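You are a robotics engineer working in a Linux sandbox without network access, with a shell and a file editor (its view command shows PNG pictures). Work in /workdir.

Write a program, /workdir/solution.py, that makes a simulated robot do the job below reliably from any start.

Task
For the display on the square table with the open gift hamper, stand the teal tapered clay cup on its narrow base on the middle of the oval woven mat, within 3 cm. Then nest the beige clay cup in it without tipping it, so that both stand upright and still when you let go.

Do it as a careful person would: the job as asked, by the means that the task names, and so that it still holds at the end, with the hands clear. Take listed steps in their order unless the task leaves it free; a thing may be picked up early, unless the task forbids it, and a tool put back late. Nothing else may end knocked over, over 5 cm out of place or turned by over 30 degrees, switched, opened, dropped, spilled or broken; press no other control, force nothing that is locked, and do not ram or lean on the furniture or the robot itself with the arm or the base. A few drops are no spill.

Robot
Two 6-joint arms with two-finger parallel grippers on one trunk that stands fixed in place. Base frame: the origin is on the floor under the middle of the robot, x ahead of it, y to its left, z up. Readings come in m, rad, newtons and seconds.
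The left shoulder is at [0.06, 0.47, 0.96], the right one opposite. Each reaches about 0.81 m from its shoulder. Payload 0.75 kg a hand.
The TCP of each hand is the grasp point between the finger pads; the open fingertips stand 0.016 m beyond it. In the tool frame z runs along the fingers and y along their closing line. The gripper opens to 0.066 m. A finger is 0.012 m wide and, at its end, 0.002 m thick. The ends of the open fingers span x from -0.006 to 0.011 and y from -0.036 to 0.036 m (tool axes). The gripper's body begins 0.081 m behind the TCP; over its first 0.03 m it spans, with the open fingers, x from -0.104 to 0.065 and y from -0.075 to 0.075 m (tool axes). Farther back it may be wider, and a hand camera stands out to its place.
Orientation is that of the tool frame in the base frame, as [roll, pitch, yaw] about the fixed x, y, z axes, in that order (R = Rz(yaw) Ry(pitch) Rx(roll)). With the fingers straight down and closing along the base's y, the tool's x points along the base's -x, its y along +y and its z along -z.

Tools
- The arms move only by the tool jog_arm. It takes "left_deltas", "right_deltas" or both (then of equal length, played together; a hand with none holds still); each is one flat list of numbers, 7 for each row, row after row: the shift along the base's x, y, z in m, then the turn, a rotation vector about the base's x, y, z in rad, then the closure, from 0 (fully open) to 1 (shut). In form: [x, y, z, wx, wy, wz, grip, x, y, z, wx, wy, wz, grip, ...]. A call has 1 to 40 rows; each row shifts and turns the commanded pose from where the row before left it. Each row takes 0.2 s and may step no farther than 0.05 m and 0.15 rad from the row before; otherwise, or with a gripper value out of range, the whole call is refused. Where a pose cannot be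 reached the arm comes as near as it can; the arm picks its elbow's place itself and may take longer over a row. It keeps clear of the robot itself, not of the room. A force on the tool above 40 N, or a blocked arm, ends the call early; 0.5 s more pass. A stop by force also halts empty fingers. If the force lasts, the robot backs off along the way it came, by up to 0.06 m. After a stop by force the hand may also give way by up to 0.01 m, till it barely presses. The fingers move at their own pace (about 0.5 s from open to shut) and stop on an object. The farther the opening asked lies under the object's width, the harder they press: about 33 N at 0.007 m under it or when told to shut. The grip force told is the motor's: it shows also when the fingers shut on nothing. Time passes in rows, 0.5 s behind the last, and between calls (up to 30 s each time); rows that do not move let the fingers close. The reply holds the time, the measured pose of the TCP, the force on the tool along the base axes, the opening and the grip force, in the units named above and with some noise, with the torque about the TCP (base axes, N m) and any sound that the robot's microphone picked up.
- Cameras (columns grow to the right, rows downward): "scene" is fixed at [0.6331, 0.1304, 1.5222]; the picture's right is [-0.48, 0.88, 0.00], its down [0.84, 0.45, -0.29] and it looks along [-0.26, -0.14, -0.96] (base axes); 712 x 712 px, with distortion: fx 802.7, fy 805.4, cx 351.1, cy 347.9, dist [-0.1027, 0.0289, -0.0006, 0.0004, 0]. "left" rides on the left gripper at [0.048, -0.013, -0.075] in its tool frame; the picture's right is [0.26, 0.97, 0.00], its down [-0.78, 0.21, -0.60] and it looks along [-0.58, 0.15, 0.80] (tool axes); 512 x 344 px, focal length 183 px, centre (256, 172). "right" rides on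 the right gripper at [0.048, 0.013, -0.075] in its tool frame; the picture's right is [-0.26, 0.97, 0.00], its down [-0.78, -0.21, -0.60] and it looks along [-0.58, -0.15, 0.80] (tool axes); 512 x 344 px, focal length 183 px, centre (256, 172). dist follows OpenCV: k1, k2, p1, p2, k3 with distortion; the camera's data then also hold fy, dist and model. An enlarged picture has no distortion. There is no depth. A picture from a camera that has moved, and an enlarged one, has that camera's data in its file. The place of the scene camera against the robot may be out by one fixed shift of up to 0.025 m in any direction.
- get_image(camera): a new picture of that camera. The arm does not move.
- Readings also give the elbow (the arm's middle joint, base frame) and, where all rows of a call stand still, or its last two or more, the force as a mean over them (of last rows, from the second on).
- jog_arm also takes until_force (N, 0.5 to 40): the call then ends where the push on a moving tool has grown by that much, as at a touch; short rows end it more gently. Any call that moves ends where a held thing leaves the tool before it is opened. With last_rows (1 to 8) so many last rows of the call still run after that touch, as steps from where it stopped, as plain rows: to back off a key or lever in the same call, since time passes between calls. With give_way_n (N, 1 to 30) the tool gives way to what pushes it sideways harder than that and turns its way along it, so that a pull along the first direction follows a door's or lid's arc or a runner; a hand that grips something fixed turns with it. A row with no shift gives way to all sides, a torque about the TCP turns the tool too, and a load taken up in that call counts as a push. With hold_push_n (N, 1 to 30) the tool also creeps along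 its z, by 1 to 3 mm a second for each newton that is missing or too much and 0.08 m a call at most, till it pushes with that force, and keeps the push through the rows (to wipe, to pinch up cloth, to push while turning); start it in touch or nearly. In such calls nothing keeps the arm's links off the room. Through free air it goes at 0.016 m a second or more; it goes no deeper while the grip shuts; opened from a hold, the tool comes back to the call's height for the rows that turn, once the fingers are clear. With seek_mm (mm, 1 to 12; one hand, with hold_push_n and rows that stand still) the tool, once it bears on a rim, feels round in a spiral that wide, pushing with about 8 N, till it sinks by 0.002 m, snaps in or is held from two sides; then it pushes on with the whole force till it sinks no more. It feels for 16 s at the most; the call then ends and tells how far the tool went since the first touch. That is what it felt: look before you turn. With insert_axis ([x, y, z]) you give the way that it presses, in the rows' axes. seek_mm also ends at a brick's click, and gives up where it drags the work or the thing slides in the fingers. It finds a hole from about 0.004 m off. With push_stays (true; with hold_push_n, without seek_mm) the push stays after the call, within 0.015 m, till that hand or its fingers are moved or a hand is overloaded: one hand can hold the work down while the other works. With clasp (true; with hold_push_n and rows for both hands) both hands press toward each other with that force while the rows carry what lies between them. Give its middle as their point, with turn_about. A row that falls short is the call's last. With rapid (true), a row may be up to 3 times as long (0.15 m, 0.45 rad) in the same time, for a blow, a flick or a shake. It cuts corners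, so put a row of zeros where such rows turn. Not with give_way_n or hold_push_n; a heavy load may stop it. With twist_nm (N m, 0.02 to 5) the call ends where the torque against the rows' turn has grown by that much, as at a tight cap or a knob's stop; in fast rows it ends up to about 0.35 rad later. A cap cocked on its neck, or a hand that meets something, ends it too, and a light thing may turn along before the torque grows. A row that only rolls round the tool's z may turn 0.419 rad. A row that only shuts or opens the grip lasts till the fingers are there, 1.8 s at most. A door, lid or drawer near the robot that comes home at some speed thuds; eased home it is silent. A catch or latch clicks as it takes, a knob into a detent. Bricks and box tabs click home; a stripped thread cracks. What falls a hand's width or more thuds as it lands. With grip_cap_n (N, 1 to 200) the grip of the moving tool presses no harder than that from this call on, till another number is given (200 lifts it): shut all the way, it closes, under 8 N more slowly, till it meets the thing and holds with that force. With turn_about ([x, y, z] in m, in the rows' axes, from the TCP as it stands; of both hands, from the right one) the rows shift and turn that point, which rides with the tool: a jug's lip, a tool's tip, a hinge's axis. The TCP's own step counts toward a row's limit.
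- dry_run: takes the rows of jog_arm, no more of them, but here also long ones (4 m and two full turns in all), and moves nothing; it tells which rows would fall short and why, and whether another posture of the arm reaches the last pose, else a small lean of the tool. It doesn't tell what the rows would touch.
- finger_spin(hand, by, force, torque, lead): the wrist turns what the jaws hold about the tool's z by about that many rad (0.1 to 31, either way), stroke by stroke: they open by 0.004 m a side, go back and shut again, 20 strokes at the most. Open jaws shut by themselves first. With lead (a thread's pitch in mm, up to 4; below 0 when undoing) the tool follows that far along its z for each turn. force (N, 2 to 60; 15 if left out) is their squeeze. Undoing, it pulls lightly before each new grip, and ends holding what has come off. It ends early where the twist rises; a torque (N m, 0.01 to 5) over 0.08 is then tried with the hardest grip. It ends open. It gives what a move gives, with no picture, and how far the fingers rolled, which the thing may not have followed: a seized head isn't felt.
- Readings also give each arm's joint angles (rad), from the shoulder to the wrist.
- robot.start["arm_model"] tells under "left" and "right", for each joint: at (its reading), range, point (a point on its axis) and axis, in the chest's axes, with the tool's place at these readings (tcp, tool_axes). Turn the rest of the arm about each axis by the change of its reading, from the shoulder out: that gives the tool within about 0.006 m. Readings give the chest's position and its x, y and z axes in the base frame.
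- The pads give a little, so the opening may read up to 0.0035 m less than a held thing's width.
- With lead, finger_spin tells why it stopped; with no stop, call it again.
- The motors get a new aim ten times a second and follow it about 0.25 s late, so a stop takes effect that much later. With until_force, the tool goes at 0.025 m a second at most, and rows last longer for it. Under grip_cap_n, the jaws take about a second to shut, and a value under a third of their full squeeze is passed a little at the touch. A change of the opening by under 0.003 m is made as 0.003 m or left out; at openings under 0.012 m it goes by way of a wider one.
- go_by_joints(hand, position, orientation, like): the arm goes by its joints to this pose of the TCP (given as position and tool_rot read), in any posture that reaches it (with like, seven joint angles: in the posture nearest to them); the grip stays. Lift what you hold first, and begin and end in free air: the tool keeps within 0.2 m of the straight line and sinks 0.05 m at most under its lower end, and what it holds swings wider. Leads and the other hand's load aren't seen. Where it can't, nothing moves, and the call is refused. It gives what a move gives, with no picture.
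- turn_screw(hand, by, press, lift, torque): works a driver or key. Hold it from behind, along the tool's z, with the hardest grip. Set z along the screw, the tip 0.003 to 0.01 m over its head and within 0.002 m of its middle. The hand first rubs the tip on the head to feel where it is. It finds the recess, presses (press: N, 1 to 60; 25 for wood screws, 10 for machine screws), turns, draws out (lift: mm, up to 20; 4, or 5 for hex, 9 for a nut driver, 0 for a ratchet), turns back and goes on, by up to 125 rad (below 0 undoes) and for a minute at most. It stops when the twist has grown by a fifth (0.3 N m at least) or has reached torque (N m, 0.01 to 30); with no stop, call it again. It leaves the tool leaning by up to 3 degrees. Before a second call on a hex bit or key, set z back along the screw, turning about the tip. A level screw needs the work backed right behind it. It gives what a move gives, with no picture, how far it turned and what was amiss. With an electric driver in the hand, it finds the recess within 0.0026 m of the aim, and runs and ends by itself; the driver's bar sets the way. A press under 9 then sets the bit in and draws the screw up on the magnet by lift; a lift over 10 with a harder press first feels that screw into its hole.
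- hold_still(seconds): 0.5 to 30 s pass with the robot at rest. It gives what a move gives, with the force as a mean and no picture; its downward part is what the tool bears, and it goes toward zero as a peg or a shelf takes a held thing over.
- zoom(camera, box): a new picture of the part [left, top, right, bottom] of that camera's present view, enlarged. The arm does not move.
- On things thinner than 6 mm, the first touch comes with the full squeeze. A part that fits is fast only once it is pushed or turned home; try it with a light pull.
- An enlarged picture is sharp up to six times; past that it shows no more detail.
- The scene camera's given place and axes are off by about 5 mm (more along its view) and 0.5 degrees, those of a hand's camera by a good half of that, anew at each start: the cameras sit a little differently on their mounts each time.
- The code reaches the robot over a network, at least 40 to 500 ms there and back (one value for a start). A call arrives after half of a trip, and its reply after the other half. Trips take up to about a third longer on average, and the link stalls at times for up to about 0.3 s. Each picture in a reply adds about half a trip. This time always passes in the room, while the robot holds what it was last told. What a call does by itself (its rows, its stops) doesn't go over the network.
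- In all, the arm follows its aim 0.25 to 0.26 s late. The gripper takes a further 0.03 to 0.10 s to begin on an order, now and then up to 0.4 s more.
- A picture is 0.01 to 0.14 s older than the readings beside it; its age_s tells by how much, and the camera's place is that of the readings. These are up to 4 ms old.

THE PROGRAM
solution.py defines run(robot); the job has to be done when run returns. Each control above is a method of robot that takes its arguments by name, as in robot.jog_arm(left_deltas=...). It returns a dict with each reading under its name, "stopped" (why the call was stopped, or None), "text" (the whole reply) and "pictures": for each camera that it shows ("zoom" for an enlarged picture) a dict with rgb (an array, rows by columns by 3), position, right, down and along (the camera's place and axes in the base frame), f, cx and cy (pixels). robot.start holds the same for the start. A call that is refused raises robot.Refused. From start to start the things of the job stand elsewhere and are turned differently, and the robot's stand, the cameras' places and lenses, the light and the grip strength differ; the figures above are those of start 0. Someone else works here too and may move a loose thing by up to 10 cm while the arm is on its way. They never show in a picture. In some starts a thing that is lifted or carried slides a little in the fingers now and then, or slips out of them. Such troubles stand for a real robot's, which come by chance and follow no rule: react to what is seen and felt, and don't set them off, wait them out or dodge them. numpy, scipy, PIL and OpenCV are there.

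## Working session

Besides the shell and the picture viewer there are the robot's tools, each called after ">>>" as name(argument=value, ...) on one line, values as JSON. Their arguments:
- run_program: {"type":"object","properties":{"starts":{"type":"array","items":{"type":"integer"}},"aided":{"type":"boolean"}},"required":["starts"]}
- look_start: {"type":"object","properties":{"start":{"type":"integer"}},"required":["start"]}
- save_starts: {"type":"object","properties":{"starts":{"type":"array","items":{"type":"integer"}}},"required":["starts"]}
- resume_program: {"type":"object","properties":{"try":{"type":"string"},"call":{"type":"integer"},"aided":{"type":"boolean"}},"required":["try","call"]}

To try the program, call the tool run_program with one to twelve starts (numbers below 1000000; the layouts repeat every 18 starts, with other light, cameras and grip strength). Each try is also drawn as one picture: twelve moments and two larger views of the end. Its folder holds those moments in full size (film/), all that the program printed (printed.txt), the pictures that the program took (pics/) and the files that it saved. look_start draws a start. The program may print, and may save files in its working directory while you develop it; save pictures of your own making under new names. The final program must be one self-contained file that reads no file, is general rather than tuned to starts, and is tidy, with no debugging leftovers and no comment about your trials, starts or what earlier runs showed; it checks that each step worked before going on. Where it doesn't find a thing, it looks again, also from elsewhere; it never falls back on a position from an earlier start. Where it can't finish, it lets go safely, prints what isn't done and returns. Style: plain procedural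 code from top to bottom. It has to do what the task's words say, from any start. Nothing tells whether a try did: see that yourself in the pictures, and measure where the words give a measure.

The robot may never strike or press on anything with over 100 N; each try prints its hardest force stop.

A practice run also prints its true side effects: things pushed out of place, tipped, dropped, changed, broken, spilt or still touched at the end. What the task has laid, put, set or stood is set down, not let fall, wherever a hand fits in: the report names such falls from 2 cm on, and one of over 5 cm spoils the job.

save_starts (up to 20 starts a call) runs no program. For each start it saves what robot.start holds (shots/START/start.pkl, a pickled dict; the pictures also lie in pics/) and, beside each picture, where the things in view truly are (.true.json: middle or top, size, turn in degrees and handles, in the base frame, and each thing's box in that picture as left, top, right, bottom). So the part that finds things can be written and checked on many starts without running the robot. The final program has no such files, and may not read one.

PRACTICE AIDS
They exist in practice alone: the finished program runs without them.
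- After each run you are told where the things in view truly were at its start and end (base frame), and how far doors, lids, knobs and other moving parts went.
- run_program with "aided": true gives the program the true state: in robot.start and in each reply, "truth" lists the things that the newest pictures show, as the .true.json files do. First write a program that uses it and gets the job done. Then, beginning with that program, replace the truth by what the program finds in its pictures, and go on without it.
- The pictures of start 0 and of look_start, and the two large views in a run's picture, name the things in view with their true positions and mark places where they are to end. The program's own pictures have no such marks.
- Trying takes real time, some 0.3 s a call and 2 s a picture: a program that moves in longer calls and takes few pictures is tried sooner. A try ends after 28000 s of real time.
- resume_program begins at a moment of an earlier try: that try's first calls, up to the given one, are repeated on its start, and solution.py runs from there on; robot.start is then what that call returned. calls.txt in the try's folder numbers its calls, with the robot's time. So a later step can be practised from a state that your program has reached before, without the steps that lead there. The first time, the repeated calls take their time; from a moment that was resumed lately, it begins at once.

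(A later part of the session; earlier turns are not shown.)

```bash
cd /workdir && wc -l src/*.py dev/*.py && cat src/a_head.py src/b_see.py
```

```text
   131 src/a_head.py
   386 src/b_see.py
   176 src/c_plan.py
    67 src/d_move.py
   375 src/e_job.py
    63 dev/common.py
    17 dev/dips.py
     8 dev/ed.py
    16 dev/mkmaps.py
     9 dev/mont.py
    26 dev/ov.py
    99 dev/shim.py
  1135 dev/sol.py
    27 dev/t_cal.py
    26 dev/t_cal2.py
    19 dev/t_cal3.py
    14 dev/t_cal4.py
    31 dev/t_fit.py
    14 dev/t_ham.py
    11 dev/t_ham2.py
    20 dev/t_harm.py
    17 dev/t_lag.py
    24 dev/t_plan.py
    16 dev/t_plan2.py
    21 dev/t_plan3.py
    26 dev/t_reg.py
    17 dev/t_rim.py
    16 dev/t_rise.py
    16 dev/t_rise2.py
    20 dev/t_rise3.py
    11 dev/t_rise4.py
    25 dev/t_scene.py
    22 dev/t_side.py
    16 dev/t_slack.py
    50 dev/t_vp.py
    36 dev/x_nest.py
    47 dev/x_nest2.py
    32 dev/x_nest3.py
  3082 total
"""Stand the teal clay cup on the middle of the woven mat, then nest the beige cup in it."""
import cv2
import numpy as np
from scipy.ndimage import map_coordinates
from scipy.spatial.transform import Rotation

HANDS = ("left", "right")
UP = np.array([0.0, 0.0, 1.0])

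# Sizes of the furniture and the things, in m.
TABLE_TOP = 0.62
TABLE_REACH = 0.42  # no part of the table lies farther from the hamper
MAT_HALF = (0.154, 0.088)
MAT_THICK = 0.006
CUP_HEIGHT = 0.081
RIM_RADIUS = 0.0387
WALL_RADIUS = 0.034
WALL_LEAN = np.radians(5)
CUP_MOUTH = (0.0365, 0.0)  # each ring: radius, height from the top
CUP_LIP = (RIM_RADIUS, -0.0012)
CUP_WALL = ((0.0206, -0.081), (0.0328, -0.0415), (0.0365, -0.008))
CUP_FLOOR = (0.0185, -0.077)
SEAT_RISE = 0.035  # of one rim over the other, fully nested
LEDGE_RISE = 0.045  # where the cups, not being quite round, catch on each other
FREEING_TURN = np.radians(18)  # that takes a caught cup to where it slides in
HOLDER_RADIUS = 0.045
STICK_HEIGHT = 0.168
STICK_SWAY = 0.022
CARTON_HALF = (0.0275, 0.013, 0.1175)
HAMPER_HALF = (0.145, 0.1, 0.0525)

# Upright bodies to keep clear of: x and y on their thing, half sizes, rounding, height over the table.
COLUMNS = {
    "hamper": ((0, 0, 0.145, 0.1, 0, 0.105), (0, 0, 0.135, 0.09, 0, 0.15),
               (0, 0.0325, 0.135, 0.0675, 0, 0.21), (0, 0.0925, 0.148, 0.0425, 0, 0.285)),
    "carton": ((0, 0, *CARTON_HALF[:2], 0, 2 * CARTON_HALF[2]),),
    "holder": ((0, 0, 0, 0, HOLDER_RADIUS, 0.036), (0, 0, 0, 0, STICK_SWAY, STICK_HEIGHT)),
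}
ROBOT_PLATE = (0, 0, 0, 0.17, 0.6, 0, 0.83)  # x, y, turn, half sizes, rounding, top

# The hand as balls in the tool's axes: x, y, z, radius. A finger's y counts from its pad.
FINGER_BALLS = ((0.002, 0.002, 0.011, 0.007), (0.002, 0.007, -0.01, 0.012),
                (0.002, 0.013, -0.03, 0.015), (0.001, 0.017, -0.055, 0.019))
BODY_BALLS = ([(x, y, -0.085, 0.018) for x in (-0.015, 0.007) for y in np.linspace(-0.06, 0.06, 6)]
              + [(x, 0, -0.107, 0.031) for x in (-0.088, -0.07)]
              + [(0.052, y, -0.08, 0.017) for y in (-0.012, 0.012)]
              + [(0, 0, z, 0.042) for z in (-0.12, -0.16, -0.2)])
FOREARM_RADIUS = 0.045
FULL_OPENING = 0.066

# Choices for the motions, in m and rad.
OPENING = 0.044
LOOSE = 0.03
GRIP_DEPTH = 0.007
HOVER = 0.09
LIFT = 0.028
OVER_RIM = 0.101  # of the beige rim over the teal one, to pass clear of it
RELEASE_RISE = 0.047
TOUCH = 5.0  # N
FRICTION = 6.0  # N, the least that the joints are taken to show on the way down
FORBIDDEN = 100
TRAVEL_HEIGHT = 1.15  # of the wrist
PARK = (1.31, 0.28, 1.2)  # the arm's inward turn, the wrist's distance from the shoulder and its bend
LOOKOUTS = ((0.95, 0.42, 1.4), (0.65, 0.51, 1.75))

# A finger's sections in the tool's axes: z, span in x, span outward from the pad.
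FINGER_SECTIONS = ((0.017, (-0.006, 0.011), (-0.001, 0.004)), (-0.03, (-0.012, 0.016), (-0.001, 0.027)),
                   (-0.06, (-0.016, 0.019), (-0.001, 0.035)))

# Middle and spread of each colour in log(red / green) and log(green / blue).
COLOURS = {
    "teal": ((-0.70, 0.02), (0.42, 0.22)),
    "beige": ((0.22, 0.40), (0.12, 0.16)),
    "white": ((0.03, 0.13), (0.11, 0.11)),
    "green": ((-0.17, 0.45), (0.19, 0.24)),
    "red": ((0.82, 0.52), (0.20, 0.22)),
    "woven": ((0.46, 0.52), (0.20, 0.24)),
    "olive": ((0.19, 0.64), (0.10, 0.17)),
    "ochre": ((0.45, 1.25), (0.30, 0.45)),
}


# ---------------------------------------------------------------- geometry

def unit(v):
    return v / np.maximum(np.linalg.norm(v, axis=-1, keepdims=True), 1e-9)


def turned(vector):
    """Rotation matrices of rotation vectors."""
    vector = np.asarray(vector, float)
    return Rotation.from_rotvec(vector.reshape(-1, 3)).as_matrix().reshape(vector.shape + (3,))


def turn_between(a, b):
    """Rotation vector that takes the axes a to the axes b."""
    return Rotation.from_matrix(b @ a.T).as_rotvec()


def righting(axis):
    """Rotation vector that makes a nearly upright axis vertical."""
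    across = np.cross(axis, UP)
    return unit(across) * np.arctan2(np.linalg.norm(across), axis[2])


def ring(radius, height, count):
    angle = np.linspace(0, 2 * np.pi, count, endpoint=False)
    return np.c_[radius * np.cos(angle), radius * np.sin(angle), np.full(count, height)]


def lattice(*axes):
    return np.stack(np.meshgrid(*axes, indexing="ij"), -1).reshape(-1, len(axes))


def level_distance(a, b):
    return np.linalg.norm((a - b)[..., :2], axis=-1)


def climb(score, start, spread, rounds=10, count=160):
    """Best parameters near start, by cross-entropy search; score takes many rows at once."""
    rng = np.random.default_rng(0)
    mean, cover = np.zeros(len(start)), np.eye(len(start))
    for _ in range(rounds):
        tries = rng.multivariate_normal(mean, cover, count)
        best = tries[np.argsort(-score(start + tries * spread))[:count // 8]]
        cover = 0.35 * cover + 0.65 * (best - mean).T @ (best - mean) / len(best)
        mean = best.mean(0)
    found = start + mean * spread
    return found, score(found[None])[0]


# ---------------------------------------------------------------- pictures

def project(view, points):
    rel = points - view["position"]
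    depth = np.maximum(rel @ view["along"], 1e-3)
    x, y = rel @ view["right"] / depth, rel @ view["down"] / depth
    if view.get("dist") is not None:
        k1, k2, p1, p2, k3 = view["dist"]
        r = x * x + y * y
        gain = 1 + r * (k1 + r * (k2 + r * k3))
        x, y = (x * gain + 2 * p1 * x * y + p2 * (r + 2 * x * x),
                y * gain + 2 * p2 * x * y + p1 * (r + 2 * y * y))
    pixels = np.stack([view["cx"] + view["f"] * x, view["cy"] + view.get("fy", view["f"]) * y], -1)
    return np.clip(pixels - 0.5, -9000, 9000)


def rays(view, pixels):
    lens = np.array([[view["f"], 0, view["cx"]], [0, view.get("fy", view["f"]), view["cy"]], [0, 0, 1.0]])
    flat = cv2.undistortPoints(np.array(pixels, float).reshape(-1, 1, 2) + 0.5, lens, view.get("dist"))[:, 0]
    return flat[:, :1] * view["right"] + flat[:, 1:] * view["down"] + view["along"]


def on_plane(view, pixels, height):
    """Points at a height that the pixels look at."""
    ways = rays(view, pixels)
    return view["position"] + ways * (height - view["position"][2]) / np.minimum(ways[:, 2:], -1e-3)


def sample(field, pixels):
    return map_coordinates(field, [pixels[..., 1], pixels[..., 0]], order=1)


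def blurred(field, sigma):
    return cv2.GaussianBlur(field.astype(np.float32), (0, 0), sigma)


def hide(view, points):
    """Leave out the part of a picture that the convex body of these points covers."""
    hull = cv2.convexHull(project(view, points).round().astype(np.int32))
    cv2.fillConvexPoly(view["free"], hull, 0.0)
    cv2.polylines(view["free"], [hull], True, 0.0, 5)


def prepare(picture):
    """A picture with its colour ratios, its edges at two scales and a mask of what may be used."""
    view = dict(picture)
    rgb = np.asarray(picture["rgb"], np.float32)
    soft = blurred(rgb, 1.0) + 4
    view["ratios"] = np.log(soft[..., :2] / soft[..., 1:])
    view["bright"] = soft.mean(2)
    view["free"] = np.ones(rgb.shape[:2], np.float32)
    view["edges"] = []
    for sigma in (2.0, 0.9):
        lifted = blurred(np.sqrt(rgb / 255), sigma)
        gx, gy = np.gradient(lifted, axis=1), np.gradient(lifted, axis=0)
        size = np.sqrt((gx * gx + gy * gy).sum(2)) + 1e-6
        scale = size * (np.sqrt(blurred(size * size, 3 * sigma)) + 0.012 / sigma)
        view["edges"].append(((gy * gy - gx * gx).sum(2) / scale, -2 * (gx * gy).sum(2) / scale))
    return view


def likeness(view, colour):
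    """Per pixel, from 0 to 1, how well it matches a colour."""
    middle, spread = COLOURS[colour]
    off = (((view["ratios"] - middle) / spread) ** 2).sum(2)
    return view["free"] / (1 + off ** 3)


def edge_match(view, scale, starts, ends):
    """How strongly the picture shows an edge along each short line in space."""
    a, b = project(view, starts), project(view, ends)
    middle, (dx, dy) = (a + b) / 2, np.moveaxis(unit(b - a), -1, 0)
    even, odd = view["edges"][scale]
    match = sample(even, middle) * (dx * dx - dy * dy) + sample(odd, middle) * 2 * dx * dy
    return match * sample(view["free"], middle)


# ---------------------------------------------------------------- cups in pictures
# A cup is a dict: "rim" is the middle of its top, "axis" points from its base to there,
# and "shown" is how far down its wall can be seen.

def upright(rim, shown=CUP_HEIGHT):
    return {"rim": np.array(rim, float), "axis": UP, "shown": shown}


def cup_points(cup, local):
    return cup["rim"] + local @ turned(righting(cup["axis"]))


def cup_body(cup, count=24):
    return cup_points(cup, np.vstack([ring(*section, count) for section in CUP_WALL + (CUP_LIP, CUP_MOUTH)]))


def cup_lines(view, cup):
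    """The lines of a cup that a camera sees, from the middle of its rim: starts, ends and weights."""
    eye = (view["position"] - cup["rim"]) @ turned(righting(cup["axis"])).T

    def through(points, radius, height):
        crossing = points + (eye - points) * (height - points[:, 2:]) / (eye[2] - points[:, 2:])
        return np.linalg.norm(crossing[:, :2], axis=1) < radius

    mouth, lip, floor = ring(*CUP_MOUTH, 56), ring(*CUP_LIP, 56), ring(*CUP_FLOOR, 24)
    parts = [(loop[seen], np.roll(loop, -1, 0)[seen], weight) for loop, seen, weight in (
        (mouth, np.ones(56, bool), 1.0), (lip, ~through(lip, CUP_MOUTH[0] + 0.0005, 0), 1.0),
        (floor, through(floor, CUP_MOUTH[0] - 0.002, 0), 0.5))]
    body = np.vstack([ring(*section, 36) for section in CUP_WALL])
    hull = body[cv2.convexHull(project(view, cup_points(cup, body)).astype(np.float32), returnPoints=False)[:, 0]]
    for a, b in zip(hull, np.roll(hull, -1, 0)):
        steps = np.linspace(a, b, 2 + int(np.linalg.norm(b - a) / 0.005))
        middles = (steps[1:] + steps[:-1]) / 2
        seen = ~through(middles, RIM_RADIUS + 0.001, CUP_LIP[1]) & (middles[:, 2] > -cup["shown"] - 0.001)
        parts.append((steps[:-1][seen], steps[1:][seen], 1.0))
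    starts, ends = (cup_points(cup, np.vstack([part[k] for part in parts])) - cup["rim"] for k in (0, 1))
    weights = np.concatenate([np.full(len(a), weight) for a, _, weight in parts])
    return starts, ends, weights / weights.sum()


def fit_cup(view, colour, guess, shift, tilt):
    """Fit a cup's lines to a picture; shift and tilt tell how far off the guess may be."""
    doubt = np.r_[np.broadcast_to(shift, 3), tilt, tilt]
    across = turned(righting(guess["axis"]))[:2]
    found = np.zeros(5)

    def posed(x):
        return dict(guess, rim=guess["rim"] + x[:3], axis=turned(x[3:] @ across) @ guess["axis"])

    for scale, spread in ((0, [0.004, 0.004, 0.005, 0.07, 0.07]), (1, [0.001, 0.001, 0.002, 0.03, 0.03])):
        lines = cup_lines(view, posed(found))

        def score(x):
            turn = turned((found[3:] - x[:, 3:]) @ across)
            a, b = (guess["rim"] + x[:, None, :3] + points @ turn for points in lines[:2])
            return edge_match(view, scale, a, b) @ lines[2] - 0.008 * ((x / doubt) ** 2).sum(1)

        found, value = climb(score, found, np.minimum(doubt, spread), rounds=12, count=200)
    cup = dict(posed(found), value=value)
    mouth, lip, inside = (cup_points(cup, ring(*section, 56)) for section in (CUP_MOUTH, CUP_LIP, (0.034, 0)))
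    cup["seen"] = sample(view["free"], project(view, mouth)).mean()
    edges = np.maximum(*[edge_match(view, 1, loop, np.roll(loop, -1, 0)) for loop in (mouth, lip)])
    cup["sharp"] = edges.mean() / max(cup["seen"], 0.01)
    spots = project(view, np.vstack([(mouth + lip) / 2, inside]))
    cup["tint"] = sample(likeness(view, colour), spots).sum() / max(sample(view["free"], spots).sum(), 1)
    return cup


def convincing(cup):
    return cup["seen"] > 0.25 and cup["sharp"] > 0.6 and cup["tint"] > 0.15


def round_places(view, tint, radius, places, count):
    """Those of the places, a few apart, that look most like the middle of a tinted, level circle."""
    edge = ring(radius, 0, 28)
    inside = np.vstack([ring(radius * 0.93, 0, 14), ring(radius * 0.75, 0, 10)])
    colour = sample(tint, project(view, places[:, None] + inside)).mean(1)
    keep = np.argsort(-colour)[:6000]
    places = places[keep]
    match = edge_match(view, 0, places[:, None] + edge, places[:, None] + np.roll(edge, -1, 0)).mean(1)
    value = np.maximum(match, 0) * (0.15 + colour[keep])
    best = []
    for _ in range(count):
        k = np.argmax(value)
        best.append((places[k], value[k]))
        value = np.where(np.linalg.norm(places - places[k], axis=1) < 0.009, -1, value)
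    return best


def spot_cup(view, colour, guess, reach, tilt, rise):
    """Search a picture for a cup within reach of a guess. None where it isn't there."""
    steps = np.arange(-reach, reach + 1e-6, 0.002 if reach < 0.05 else 0.003)
    places = guess["rim"] + lattice(steps, steps, np.linspace(-rise, rise, 1 + 2 * int(rise / 0.006)))
    fits = [fit_cup(view, colour, dict(guess, rim=place), [0.01, 0.01, rise], tilt)
            for place, _ in round_places(view, likeness(view, colour), RIM_RADIUS - 0.001, places, 3)]
    return max(filter(convincing, fits), key=lambda cup: cup["value"], default=None)


def nest_rise(view, inner):
    """How far the inner cup's rim stands over the teal lip round it, seen from the side. None where that lip doesn't show."""
    eye = view["position"] - inner["rim"]
    angles = np.arctan2(eye[1], eye[0]) + np.linspace(-1.3, 1.3, 41)
    arc = np.c_[np.cos(angles), np.sin(angles), np.zeros(len(angles))]
    rises = np.arange(0.026, 0.066, 0.0005)
    mouth = inner["rim"] - rises[:, None, None] * inner["axis"] + CUP_MOUTH[0] * arc
    teal = np.clip((0.1 - view["ratios"][..., 0]) / 0.4, 0, 1) * view["free"]
    under, over = (sample(teal, project(view, mouth + height * UP)).mean(1) for height in (-0.0015, 0.0015))
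    return rises[np.argmax(under - over)] if np.max(under - over) > 0.25 else None


# ---------------------------------------------------------------- the display in the scene picture
# The other things are [x, y, turn] on the table.

def placed(pose, points):
    pose = np.asarray(pose)
    foot = np.stack([pose[..., 0], pose[..., 1], np.full(pose.shape[:-1], TABLE_TOP)], -1)
    return foot[..., None, :] + points @ np.swapaxes(turned(pose[..., 2:] * UP), -1, -2)


def table_places(view, height, step, hamper=None):
    """Places at a height all over a picture or, given the hamper, on the table round it."""
    rows, columns = view["free"].shape
    corners = on_plane(view, lattice([0, columns], [0, rows]), height)
    low, high = np.maximum(corners.min(0), -1.0), np.minimum(corners.max(0), 1.0)
    places = lattice(np.arange(low[0], high[0], step), np.arange(low[1], high[1], step), [height])
    return places if hamper is None else places[level_distance(places, hamper) < TABLE_REACH]


def fit_thing(view, field, groups, places, turns, outline=None):
    """Pose at which weighted groups of points gather most of a field and an outline lies on edges."""
    if not len(places):
        return None, 0.0
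    points = np.vstack([group for group, _ in groups])
    weights = np.concatenate([np.full(len(group), weight / len(group)) for group, weight in groups])
    pixel = (view["position"][2] - TABLE_TOP) / view["f"]
    coarse, fine = blurred(field, 0.005 / pixel), blurred(field, 0.002 / pixel)
    poses = np.vstack([np.c_[places[:, :2], np.full(len(places), turn)] for turn in turns])

    def score(x, source, scale):
        value = sample(source, project(view, placed(x, points))) @ weights
        if outline is None:
            return value
        line = placed(x, outline)
        return value + 0.5 * edge_match(view, scale, line[:, :-1], line[:, 1:]).mean(1)

    value = np.concatenate([score(part, coarse, 0) for part in np.array_split(poses, 1 + len(poses) // 1000)])
    fits = []
    for _ in range(6):
        k = np.argmax(value)
        pose, _ = climb(lambda x: score(x, coarse, 0), poses[k], np.array([0.008, 0.008, 0.12]), 5, 100)
        fits.append(climb(lambda x: score(x, fine, 1), pose, np.array([0.002, 0.002, 0.02]), 5, 100))
        value[(level_distance(poses, poses[k]) < 0.025) & (np.cos(poses[:, 2] - poses[k, 2]) > 0.9)] = -9
    return max(fits, key=lambda fit: fit[1])


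def frame_line(half_x, half_y, height, count):
    """Points along a level rectangle, from its back left corner by way of the front."""
    corners = np.array([[-1, 1, 1], [-1, -1, 1], [1, -1, 1], [1, 1, 1], [-1, 1, 1]]) * [half_x, half_y, height]
    return np.vstack([np.linspace(a, b, count, endpoint=False) for a, b in zip(corners, corners[1:])] + [corners[:1]])


def hamper_lid():
    lid = lattice(np.linspace(-0.13, 0.13, 6), [0.0], np.linspace(0.13, 0.28, 4))
    lid[:, 1] = 0.05 + 0.23 * lid[:, 2]
    return lid


def find_hamper(view, _):
    """The red box by its rim, its opening and the lid that leans at its back, away from the robot."""
    red = likeness(view, "red")
    solid = cv2.morphologyEx((red > 0.5).astype(np.uint8), cv2.MORPH_OPEN, np.ones((5, 5)))
    count, _, stats, middles = cv2.connectedComponentsWithStats(solid)
    if count < 2:
        return None
    x, y, z = HAMPER_HALF
    near = on_plane(view, middles[1 + np.argmax(stats[1:, cv2.CC_STAT_AREA])], TABLE_TOP + 3 * z)[0]
    places = table_places(view, TABLE_TOP, 0.012)
    rim = frame_line(x - 0.003, y - 0.003, 2 * z, 12)[4:33]
    opening = lattice(np.linspace(-0.11, 0.11, 6), [-0.082, -0.07, -0.04], [2 * z])
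    before = lattice(np.linspace(-0.11, 0.11, 6), [-y - 0.015, -y - 0.04], [0.0])
    pose, value = fit_thing(view, cv2.dilate(red, np.ones((3, 3))),
                            ((rim, 1.0), (opening, -0.8), (before, -0.8), (hamper_lid(), 0.4)),
                            places[level_distance(places, near) < 0.2],
                            np.arctan2(-near[0], near[1]) + np.linspace(-1, 1, 21), rim)
    return pose if value > 0.6 else None


def find_mat(view, hamper):
    shade = np.log(view["bright"])
    weave = np.clip(blurred(np.abs(shade - blurred(shade, 2.5)), 3) / 0.03 - 0.5, 0, 1)
    woven = likeness(view, "woven")
    field = woven * (1.5 * weave - 0.5) - np.maximum(likeness(view, "olive"), likeness(view, "ochre")) * (1 - woven)
    oval = ring(1, 1, 40) * [*MAT_HALF, MAT_THICK]
    outward = unit(oval / np.square([*MAT_HALF, np.inf]))
    middle = np.vstack([oval[::2] * [0.3, 0.3, 1], oval[::2] * [0.65, 0.65, 1]])
    places = table_places(view, TABLE_TOP, 0.012, hamper)
    pose, value = fit_thing(view, field, ((middle, 0.3), (oval - 0.004 * outward, 0.35), (oval + 0.004 * outward, -0.35)),
                            places[sample(blurred(field, 25), project(view, places)) > 0],
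                            np.arange(0, np.pi, np.pi / 16))
    return pose if value > 0.35 else None


def find_carton(view, hamper):
    """The tall green incense box that stands on the table."""
    green = likeness(view, "green")
    x, y, z = CARTON_HALF
    top, body = (lattice(np.linspace(-x, x, 4) * 0.8, [-0.6 * y, 0.6 * y], heights)
                 for heights in ([2 * z], np.linspace(0.01, 1.7 * z, 6)))
    places = table_places(view, TABLE_TOP + 2 * z, 0.005, hamper)
    pose, value = fit_thing(view, green, ((top, 0.6), (body, 0.4)), places[sample(green, project(view, places)) > 0.5],
                            np.arange(0, np.pi, np.pi / 10), frame_line(x, y, 2 * z, 5))
    return pose if value > 0.8 else None


def find_holder(view, hamper):
    """The white dish that holds the incense stick."""
    tint = likeness(view, "white") * np.clip(view["bright"] / 60 - 1, 0, 1)
    (place, value), = round_places(view, tint, HOLDER_RADIUS, table_places(view, TABLE_TOP + 0.015, 0.003, hamper), 1)
    return np.r_[place[:2], 0.0] if value > 0.3 else None


def hide_hamper(view, hamper):
    x, y, z = HAMPER_HALF
    hide(view, placed(hamper, np.vstack([lattice([-x, x], [-y, y], [0, 2 * z]), hamper_lid()])))


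# ---------------------------------------------------------------- where a hand truly is
# The readings are off by some degrees and up to a few cm from the scene camera's map. The straight
# lines of the room give the hand camera's turn, and the outlines of the mapped things its place.

def hide_fingers(view, position, axes, opening):
    for side in (-1, 1):
        corners = np.vstack([lattice(x, side * (opening / 2 + np.array(y)), [z]) for z, x, y in FINGER_SECTIONS])
        hide(view, position + corners @ axes.T)
    view["free"][-36:] = 0
    view["free"][[0, -1]] = view["free"][:, [0, -1]] = 0


def straight_lines(view):
    """Of each straight edge: the normal of its plane through the camera, its way in that plane, its length."""
    grey = (16 * np.sqrt(np.asarray(view["rgb"], np.float32)).mean(2)).clip(0, 255).astype(np.uint8)
    found = cv2.createLineSegmentDetector().detect(grey)[0]
    ends = np.zeros((0, 2, 2)) if found is None else found.reshape(-1, 2, 2)
    length = np.linalg.norm(ends[:, 1] - ends[:, 0], axis=1)
    keep = (length > 12) & (sample(view["free"], np.linspace(ends[:, 0], ends[:, 1], 5)).mean(0) > 0.7)
    first, last = (rays(view, np.vstack([ends[keep, k], [0, 0]]))[:-1] for k in (0, 1))
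    normal = unit(np.cross(first, last))
    return normal, np.cross(normal, unit(first + last)), length[keep]


def line_support(lines, directions, width):
    """How much of the straight edges runs along one of some directions in space."""
    normal, way, length = lines
    off = np.arctan2(abs(directions @ normal.T), abs(directions @ way.T)).min(-2)
    return (np.sqrt(length) / (1 + (off / (width * (0.004 + 0.35 / length))) ** 2) ** 2).sum(-1)


def find_room_turn(view, mat):
    """The direction of the table's edges and the walls, which the mat lies along."""
    turns = mat[2] + np.arange(-0.15, 0.15, 0.003)
    sides = np.swapaxes(turned(turns[:, None] * UP), 1, 2)[:, :2]
    return turns[np.argmax(line_support(straight_lines(view), sides, 2.0) * (1 - 20 * (turns - mat[2]) ** 2))]


def find_turn_error(view, turns, doubt):
    """The rotation vector that puts a camera right, by the vertical lines and those along the turns."""
    lines = straight_lines(view)
    directions = np.vstack([UP] + [turned(turn * UP).T[:2] for turn in turns])

    def score(x, width):
        return line_support(lines, directions @ turned(x), width) - ((x / doubt) ** 2).sum(1)

    tries = lattice(*[np.linspace(-2 * doubt, 2 * doubt, 17)] * 3)
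    value = np.concatenate([score(part, 1.5) for part in np.array_split(tries, 8)])
    return climb(lambda x: score(x, 1.0), tries[np.argmax(value)], np.full(3, 0.01), 8, 80)


def box_lines(view, pose, half):
    """Points along those edges of a box on the table that face a camera."""
    eye = (view["position"] - placed(pose, UP[None] * half[2])[0]) @ turned(pose[2] * UP)
    lines = []
    for axis in range(3):
        for signs in lattice([-1, 1], [-1, 1]):
            corner = np.insert(signs, axis, 0) * half
            if np.any(np.delete(eye / np.where(corner, corner, 1), axis) > 1):
                reach = np.eye(3)[axis] * half[axis]
                line = np.linspace(corner - reach, corner + reach, 2 + int(2 * half[axis] / 0.012))
                lines.append(placed(pose, line + UP * half[2]))
    return lines


def find_place_error(view, things, cups, doubt):
    """The shift that puts a camera right, by the outlines of the mapped things."""
    loops = [cup_points(cup, ring(RIM_RADIUS, 0, 24)) for cup in cups]
    for name, loop in (("holder", ring(HOLDER_RADIUS, 0.015, 24)), ("mat", ring(1, 1, 56) * [*MAT_HALF, MAT_THICK])):
        loops += [placed(things[name], loop)] if name in things else []
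    lines = [np.vstack([loop, loop[:1]]) for loop in loops]
    for name, half in (("hamper", HAMPER_HALF), ("carton", CARTON_HALF)):
        lines += box_lines(view, things[name], np.array(half)) if name in things else []
    starts, ends = np.vstack([line[:-1] for line in lines]), np.vstack([line[1:] for line in lines])
    ahead = (starts - view["position"]) @ view["along"] > 0.04
    starts, ends = starts[ahead], ends[ahead]

    def score(x):
        return edge_match(view, 0, starts - x[:, None], ends - x[:, None]).sum(1) - ((x / doubt) ** 2).sum(1)

    tries = lattice(*[np.arange(-2 * d, 2 * d + 1e-6, step) for d, step in zip(doubt, (0.004, 0.004, 0.006))])
    value = np.concatenate([score(part) for part in np.array_split(tries, 1 + len(tries) // 500)])
    return climb(score, tries[np.argmax(value)], np.full(3, 0.002), 5, 80)
```

```bash
cd /workdir && cat src/c_plan.py src/d_move.py
```

```text
# ---------------------------------------------------------------- reach and room
# A stance is where the wrist is (heading and distance from the shoulder, height) and its three joint angles.

def read_pose(reading, hand):
    return np.array(reading[hand + "_position"]), Rotation.from_euler("xyz", reading[hand + "_tool_rot"]).as_matrix()


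def describe_arm(start, hand):
    """An arm's sizes and its camera's mount; shift and skew take its readings to the map."""
    model = start["arm_model"][hand]
    shoulder, elbow, wrist = np.array(model["point"])[[1, 3, 5]]
    upper, fore, palm = np.linalg.norm([elbow - shoulder, wrist - elbow, model["tcp"] - wrist], axis=1)
    position, axes = read_pose(start, hand)
    camera = start["pictures"][hand]
    mount = np.array([camera["position"] - position, camera["right"], camera["down"], camera["along"]]) @ axes
    return {"shoulder": shoulder + start["chest position"], "upper": upper, "fore": fore, "palm": palm,
            "mount": mount, "shift": np.zeros(3), "skew": np.eye(3), "closure": 0.0, "doubt": 0.025}


def forearm(arm, stance):
    """The wrist's place, the forearm's axes (z along it) and the upper arm's rise."""
    heading, out, height = stance[..., 0], stance[..., 1], stance[..., 2] - arm["shoulder"][2]
    span, slope = np.hypot(out, height), np.arctan2(height, out)
    rise, drop = (np.arccos(np.clip((a * a + span * span - b * b) / (2 * a * span), -1, 1))
                  for a, b in ((arm["upper"], arm["fore"]), (arm["fore"], arm["upper"])))
    axes = turned(heading[..., None] * UP) @ turned((np.pi / 2 + drop - slope)[..., None] * [0, 1, 0])
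    reach = np.stack([out * np.cos(heading), out * np.sin(heading), height], -1)
    return arm["shoulder"] + arm["shift"] + reach, axes, slope + rise


def stance_of(arm, position, axes):
    axes = arm["skew"].T @ axes
    wrist = position - arm["shift"] - arm["palm"] * axes[..., 2]
    x, y, _ = np.moveaxis(wrist - arm["shoulder"], -1, 0)
    place = np.stack([np.arctan2(y, x), np.hypot(x, y), wrist[..., 2]], -1)
    m = np.swapaxes(forearm(arm, place)[1], -1, -2) @ axes
    return np.concatenate([place, np.stack([np.arctan2(m[..., 1, 2], m[..., 0, 2]), np.arccos(m[..., 2, 2].clip(-1, 1)),
                                            np.arctan2(m[..., 2, 1], -m[..., 2, 0])], -1)], -1)


def pose_of(arm, stance):
    wrist, axes, _ = forearm(arm, stance)
    axes = axes @ turned(stance[..., 3:4] * UP) @ turned(stance[..., 4:5] * [0, 1, 0]) @ turned(stance[..., 5:] * UP)
    return wrist + arm["palm"] * axes[..., 2], arm["skew"] @ axes


def overhead(arm, position, axes):
    """The pose at travel height from which the hand comes down to a pose."""
    stance = stance_of(arm, position, axes)
    stance[..., 1], stance[..., 2] = stance[..., 1].clip(0.28, 0.52), TRAVEL_HEIGHT
    return forearm(arm, stance)[0] + arm["palm"] * axes[..., 2] @ arm["skew"]


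def ease(arm, position, axes):
    """How far poses are, in rad, from the joints' limits, a stretched arm and a straight wrist."""
    stance = stance_of(arm, position, axes)
    _, out, height, roll, pitch, spin = np.moveaxis(stance, -1, 0)
    slack = arm["upper"] + arm["fore"] - np.hypot(out, height - arm["shoulder"][2])
    return np.min([forearm(arm, stance)[2] - 0.16, 5 * (slack - 0.012), 4 * (out - 0.14), 2.9 - abs(roll),
                   2.9 - abs(spin), pitch - 0.25, 2.15 - pitch], 0)


def obstacles(job, without):
    """Columns round all that stands on the table, but for cups at the given places, and round the robot's plate."""
    columns = [ROBOT_PLATE]
    for name, parts in COLUMNS.items():
        if name in job["things"]:
            pose = job["things"][name]
            for x, y, *sizes, top in parts:
                columns.append((*placed(pose, np.array([[x, y, 0]]))[0, :2], pose[2], *sizes, TABLE_TOP + top))
    for cup in job["cups"].values():
        if level_distance(cup["rim"], np.array(without)).min() > 0.03:
            columns.append((*cup["rim"][:2], 0, 0, 0, RIM_RADIUS, cup["rim"][2]))
    return np.array(columns)


def room(columns, middles, radii):
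    """The least gap between a group of balls and the columns."""
    x, y, turn, half_x, half_y, rounding, top = columns.T
    dx, dy = middles[..., :1] - x, middles[..., 1:2] - y
    along = abs(dx * np.cos(turn) + dy * np.sin(turn)) - half_x
    across = abs(dy * np.cos(turn) - dx * np.sin(turn)) - half_y
    beside = np.hypot(along.clip(0), across.clip(0)) + np.maximum(along, across).clip(max=0) - rounding
    over = middles[..., 2:] - top
    gap = np.hypot(beside.clip(0), over.clip(0)) + np.maximum(beside, over).clip(max=0)
    return (gap.min(-1) - radii).min(-1)


def hand_room(columns, arm, position, axes, opening):
    fingers = np.array(FINGER_BALLS) + [0, opening / 2, 0, 0]
    balls = np.vstack([fingers, fingers * [1, -1, 1, 1], BODY_BALLS])
    middles = position[..., None, :] + balls[:, :3] @ np.swapaxes(axes, -1, -2)
    wrist, along, _ = forearm(arm, stance_of(arm, position, axes))
    sleeve = wrist[..., None, :] - np.linspace(0.05, 0.25, 5)[:, None] * along[..., None, :, 2]
    return np.minimum(room(columns, middles, balls[:, 3]), room(columns, sleeve, FOREARM_RADIUS))


def cup_room(columns, rim):
    """The gap beside and under an upright cup."""
    return room(columns, rim[..., None, :] + cup_body(upright(np.zeros(3)), 16), 0.0)


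def strain(gap, leeway):
    """A cost that rises as room and reach run out; from FORBIDDEN on, the motion is not to be made."""
    return (3 * (1 - gap / 0.035).clip(0) ** 2 + 8 * (1 - gap / 0.015).clip(0) ** 2 + 3 * (1 - leeway / 0.3).clip(0) ** 2
            + FORBIDDEN * ((gap < 0.003) | (leeway < 0)))


# ---------------------------------------------------------------- plans
# A cup is wider than the gripper, so it is taken by its wall. A grip is the side of the hand that
# the cup is on, the hand's tilt about its closing line, and its heading.

def pinch(rim, side, tilt, heading):
    side, tilt, heading = (np.asarray(value, float)[..., None] for value in (side, tilt, heading))
    level = turned(heading * UP)
    axes = level @ turned(side * [WALL_LEAN, 0, 0]) @ turned((np.pi - tilt) * [0, 1, 0])
    return rim - side * WALL_RADIUS * level[..., 1] - GRIP_DEPTH * UP, axes


def visit_cost(columns, arm, position, axes):
    """Cost of coming down to poses from travel height with open fingers."""
    hover = position + HOVER * UP
    line = np.concatenate([np.linspace(position, hover, 4), np.linspace(hover, overhead(arm, hover, axes), 6)[1:]])
    axes = np.broadcast_to(axes, line.shape + (3,))
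    return strain(hand_room(columns, arm, line, axes, OPENING).min(0), ease(arm, line, axes).min(0))


def carry_way(start, end, lift, bow):
    """Places of a cup's rim from over its start to the end, bowed to one side."""
    first, last = start + lift * UP, end + max(start[2] + lift - end[2], 0) * UP
    middle = np.r_[(first + last)[:2] / 2, last[2]] + bow * np.cross(UP, end - start)
    return np.vstack([np.linspace(first, middle, 5), np.linspace(middle, last, 5)[1:]])


def plan_move(job, colour, end, over):
    """The cheapest way to take a cup, carry its rim to some way over the end and set it down there.

    A cup that is to stay where it is gets turned. A grip near to how a hand now is comes cheaper.
    """
    start = job["cups"][colour]["rim"]
    columns, others = obstacles(job, [start]), obstacles(job, [start, end])
    stays = level_distance(start, end) < 0.005
    least = CUP_HEIGHT - SEAT_RISE if start[2] > TABLE_TOP + CUP_HEIGHT + 0.025 and not stays else 0
    ways = [(carry_way(start, end + over * UP, least + lift, bow), 12 * lift + 2 * abs(bow))
            for lift in (LIFT, 0.06, 0.1, 0.18) for bow in (0, -0.1, 0.1, -0.2, 0.2)]
    ways = [(way, cost + 6 * (1 - cup_room(others, way[1:-1]).min() / 0.02).clip(0) ** 2) for way, cost in ways]
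    ways = sorted(ways, key=lambda way: way[1])[:1 if stays else 4]
    headings = np.radians(np.arange(-180, 180, 6))
    grips = lattice([-1, 1], np.radians(np.arange(-21, 45, 7)), headings)
    side, tilt, _ = grips[::len(headings)].T
    turns = (headings[None] - headings[:, None] + np.pi) % (2 * np.pi) - np.pi
    turn_cost = FORBIDDEN * ~np.isclose(abs(turns), FREEING_TURN) if stays else 0.4 * turns ** 2
    options = []
    for hand, arm in job["arms"].items():
        take, leave = (visit_cost(obstacles(job, [start, rim]), arm, *pinch(rim, *grips.T)).reshape(-1, len(headings))
                       for rim in (start, end))
        if job["working"]:
            change = np.linalg.norm(pinch(start, *grips.T)[1] - hand_pose(job, hand)[1], axis=(1, 2))
            take += 0.2 * (change.reshape(take.shape) + (change.reshape(take.shape) > 0.2)) if hand == job["working"] else 1.0
        liking = 4 * (tilt - 0.2) ** 2 + 0.15 * (side * arm["mount"][0, 1] > 0)
        cost = liking[:, None, None] + take[:, :, None] + leave[:, None, :] + turn_cost
        k, a, b = np.unravel_index(np.argsort(cost, None)[:150], cost.shape)
        if cost.min() >= FORBIDDEN:
            continue
        for way, way_cost in ways:
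            for lateness in (0.6, 1, 2):
                along = headings[a, None] + turns[a, b, None] * np.linspace(0, 1, len(way)) ** lateness
                poses = pinch(way, side[k, None], tilt[k, None], along)
                total = cost[k, a, b] + way_cost + strain(hand_room(columns, arm, *poses, 0.0).min(1), ease(arm, *poses).min(1))
                total += FORBIDDEN * (abs(np.diff(stance_of(arm, *poses)[..., 3:], axis=1)).max((1, 2)) > 0.7)
                n = np.argmin(total)
                options.append({"cost": total[n], "hand": hand, "grip": (side[k[n]], tilt[k[n]], headings[a[n]]),
                                "way": way, "axes": poses[1][n]})
    return min((option for option in options if option["cost"] < FORBIDDEN), key=lambda option: option["cost"], default=None)


# ---------------------------------------------------------------- motions

def hand_pose(job, hand):
    position, axes = read_pose(job["reading"], hand)
    return position + job["arms"][hand]["shift"], job["arms"][hand]["skew"] @ axes


def jog(job, hand, poses, pace):
    """Lead the hand through poses, from where it is read to be. False where it was stopped."""
    position, axes = hand_pose(job, hand)
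    rows = []
    for goal, goal_axes in poses:
        shift, turn = goal - position, turn_between(axes, goal_axes)
        count = 1 + int(max(np.linalg.norm(shift) / pace, np.linalg.norm(turn) / min(5 * pace, 0.14)))
        rows += [[*shift / count, *turn / count, job["arms"][hand]["closure"]]] * count
        position, axes = goal, goal_axes
    for k in range(0, len(rows), 40):
        job["reading"] = job["robot"].jog_arm(**{hand + "_deltas": np.ravel(rows[k:k + 40]).tolist()})
        if job["reading"]["stopped"]:
            return False
    return True


def settle(job, hand, position, axes, near=0.002, pace=0.012, push=18):
    """Go straight to a pose, then make up for what the soft joints fall short by.

    A hand that ends a little low is left so, as it would first take up slack and then jump up.
    It goes no lower once it meets the given push.
    """
    for _ in range(4):
        now, now_axes = hand_pose(job, hand)
        miss = position - now
        miss[2] *= not 0 < miss[2] < 0.007
        if np.linalg.norm(miss) + 0.05 * np.linalg.norm(turn_between(now_axes, axes)) < near:
            break
        blocked = miss[2] < 0 and job["reading"][hand + "_contact_force"][2] > push
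        if blocked or not jog(job, hand, [(now + miss, axes)], pace):
            return False
    return np.linalg.norm(hand_pose(job, hand)[0] - position) < 0.02


def set_fingers(job, hand, opening):
    job["arms"][hand]["closure"] = 1 - opening / FULL_OPENING
    job["reading"] = job["robot"].jog_arm(**{hand + "_deltas": [0, 0, 0, 0, 0, 0, job["arms"][hand]["closure"]] * 2})


def travel(job, hand, position, axes):
    """Rise to travel height, swing over with the wrist bent, and come down to a pose."""
    arm = job["arms"][hand]
    here, here_axes = hand_pose(job, hand)
    clear = here + UP * np.clip(TABLE_TOP + CUP_HEIGHT + HOVER - here[2], 0, HOVER)
    stances = [stance_of(arm, overhead(arm, p, a), a) for p, a in ((clear, here_axes), (position, axes))]
    steps = 2 + int(np.max(abs(stances[1] - stances[0]) / [0.085, 0.04, 0.04, 0.12, 0.12, 0.12]))
    swing = list(zip(*pose_of(arm, np.linspace(*stances, steps))))
    return jog(job, hand, [(clear, here_axes)] + swing + [(position, axes)], 0.04)


def high_pose(arm, inward, out, bend):
    return pose_of(arm, np.array([-np.sign(arm["shoulder"][1]) * inward, out, TRAVEL_HEIGHT + 0.03, 0, bend, 0]))


def park(job, hand):
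    """Fold an arm in front of the chest, out of the scene camera's view of the table."""
    position, axes = high_pose(job["arms"][hand], *PARK)
    return np.linalg.norm(hand_pose(job, hand)[0] - position) < 0.04 or travel(job, hand, position, axes)
```

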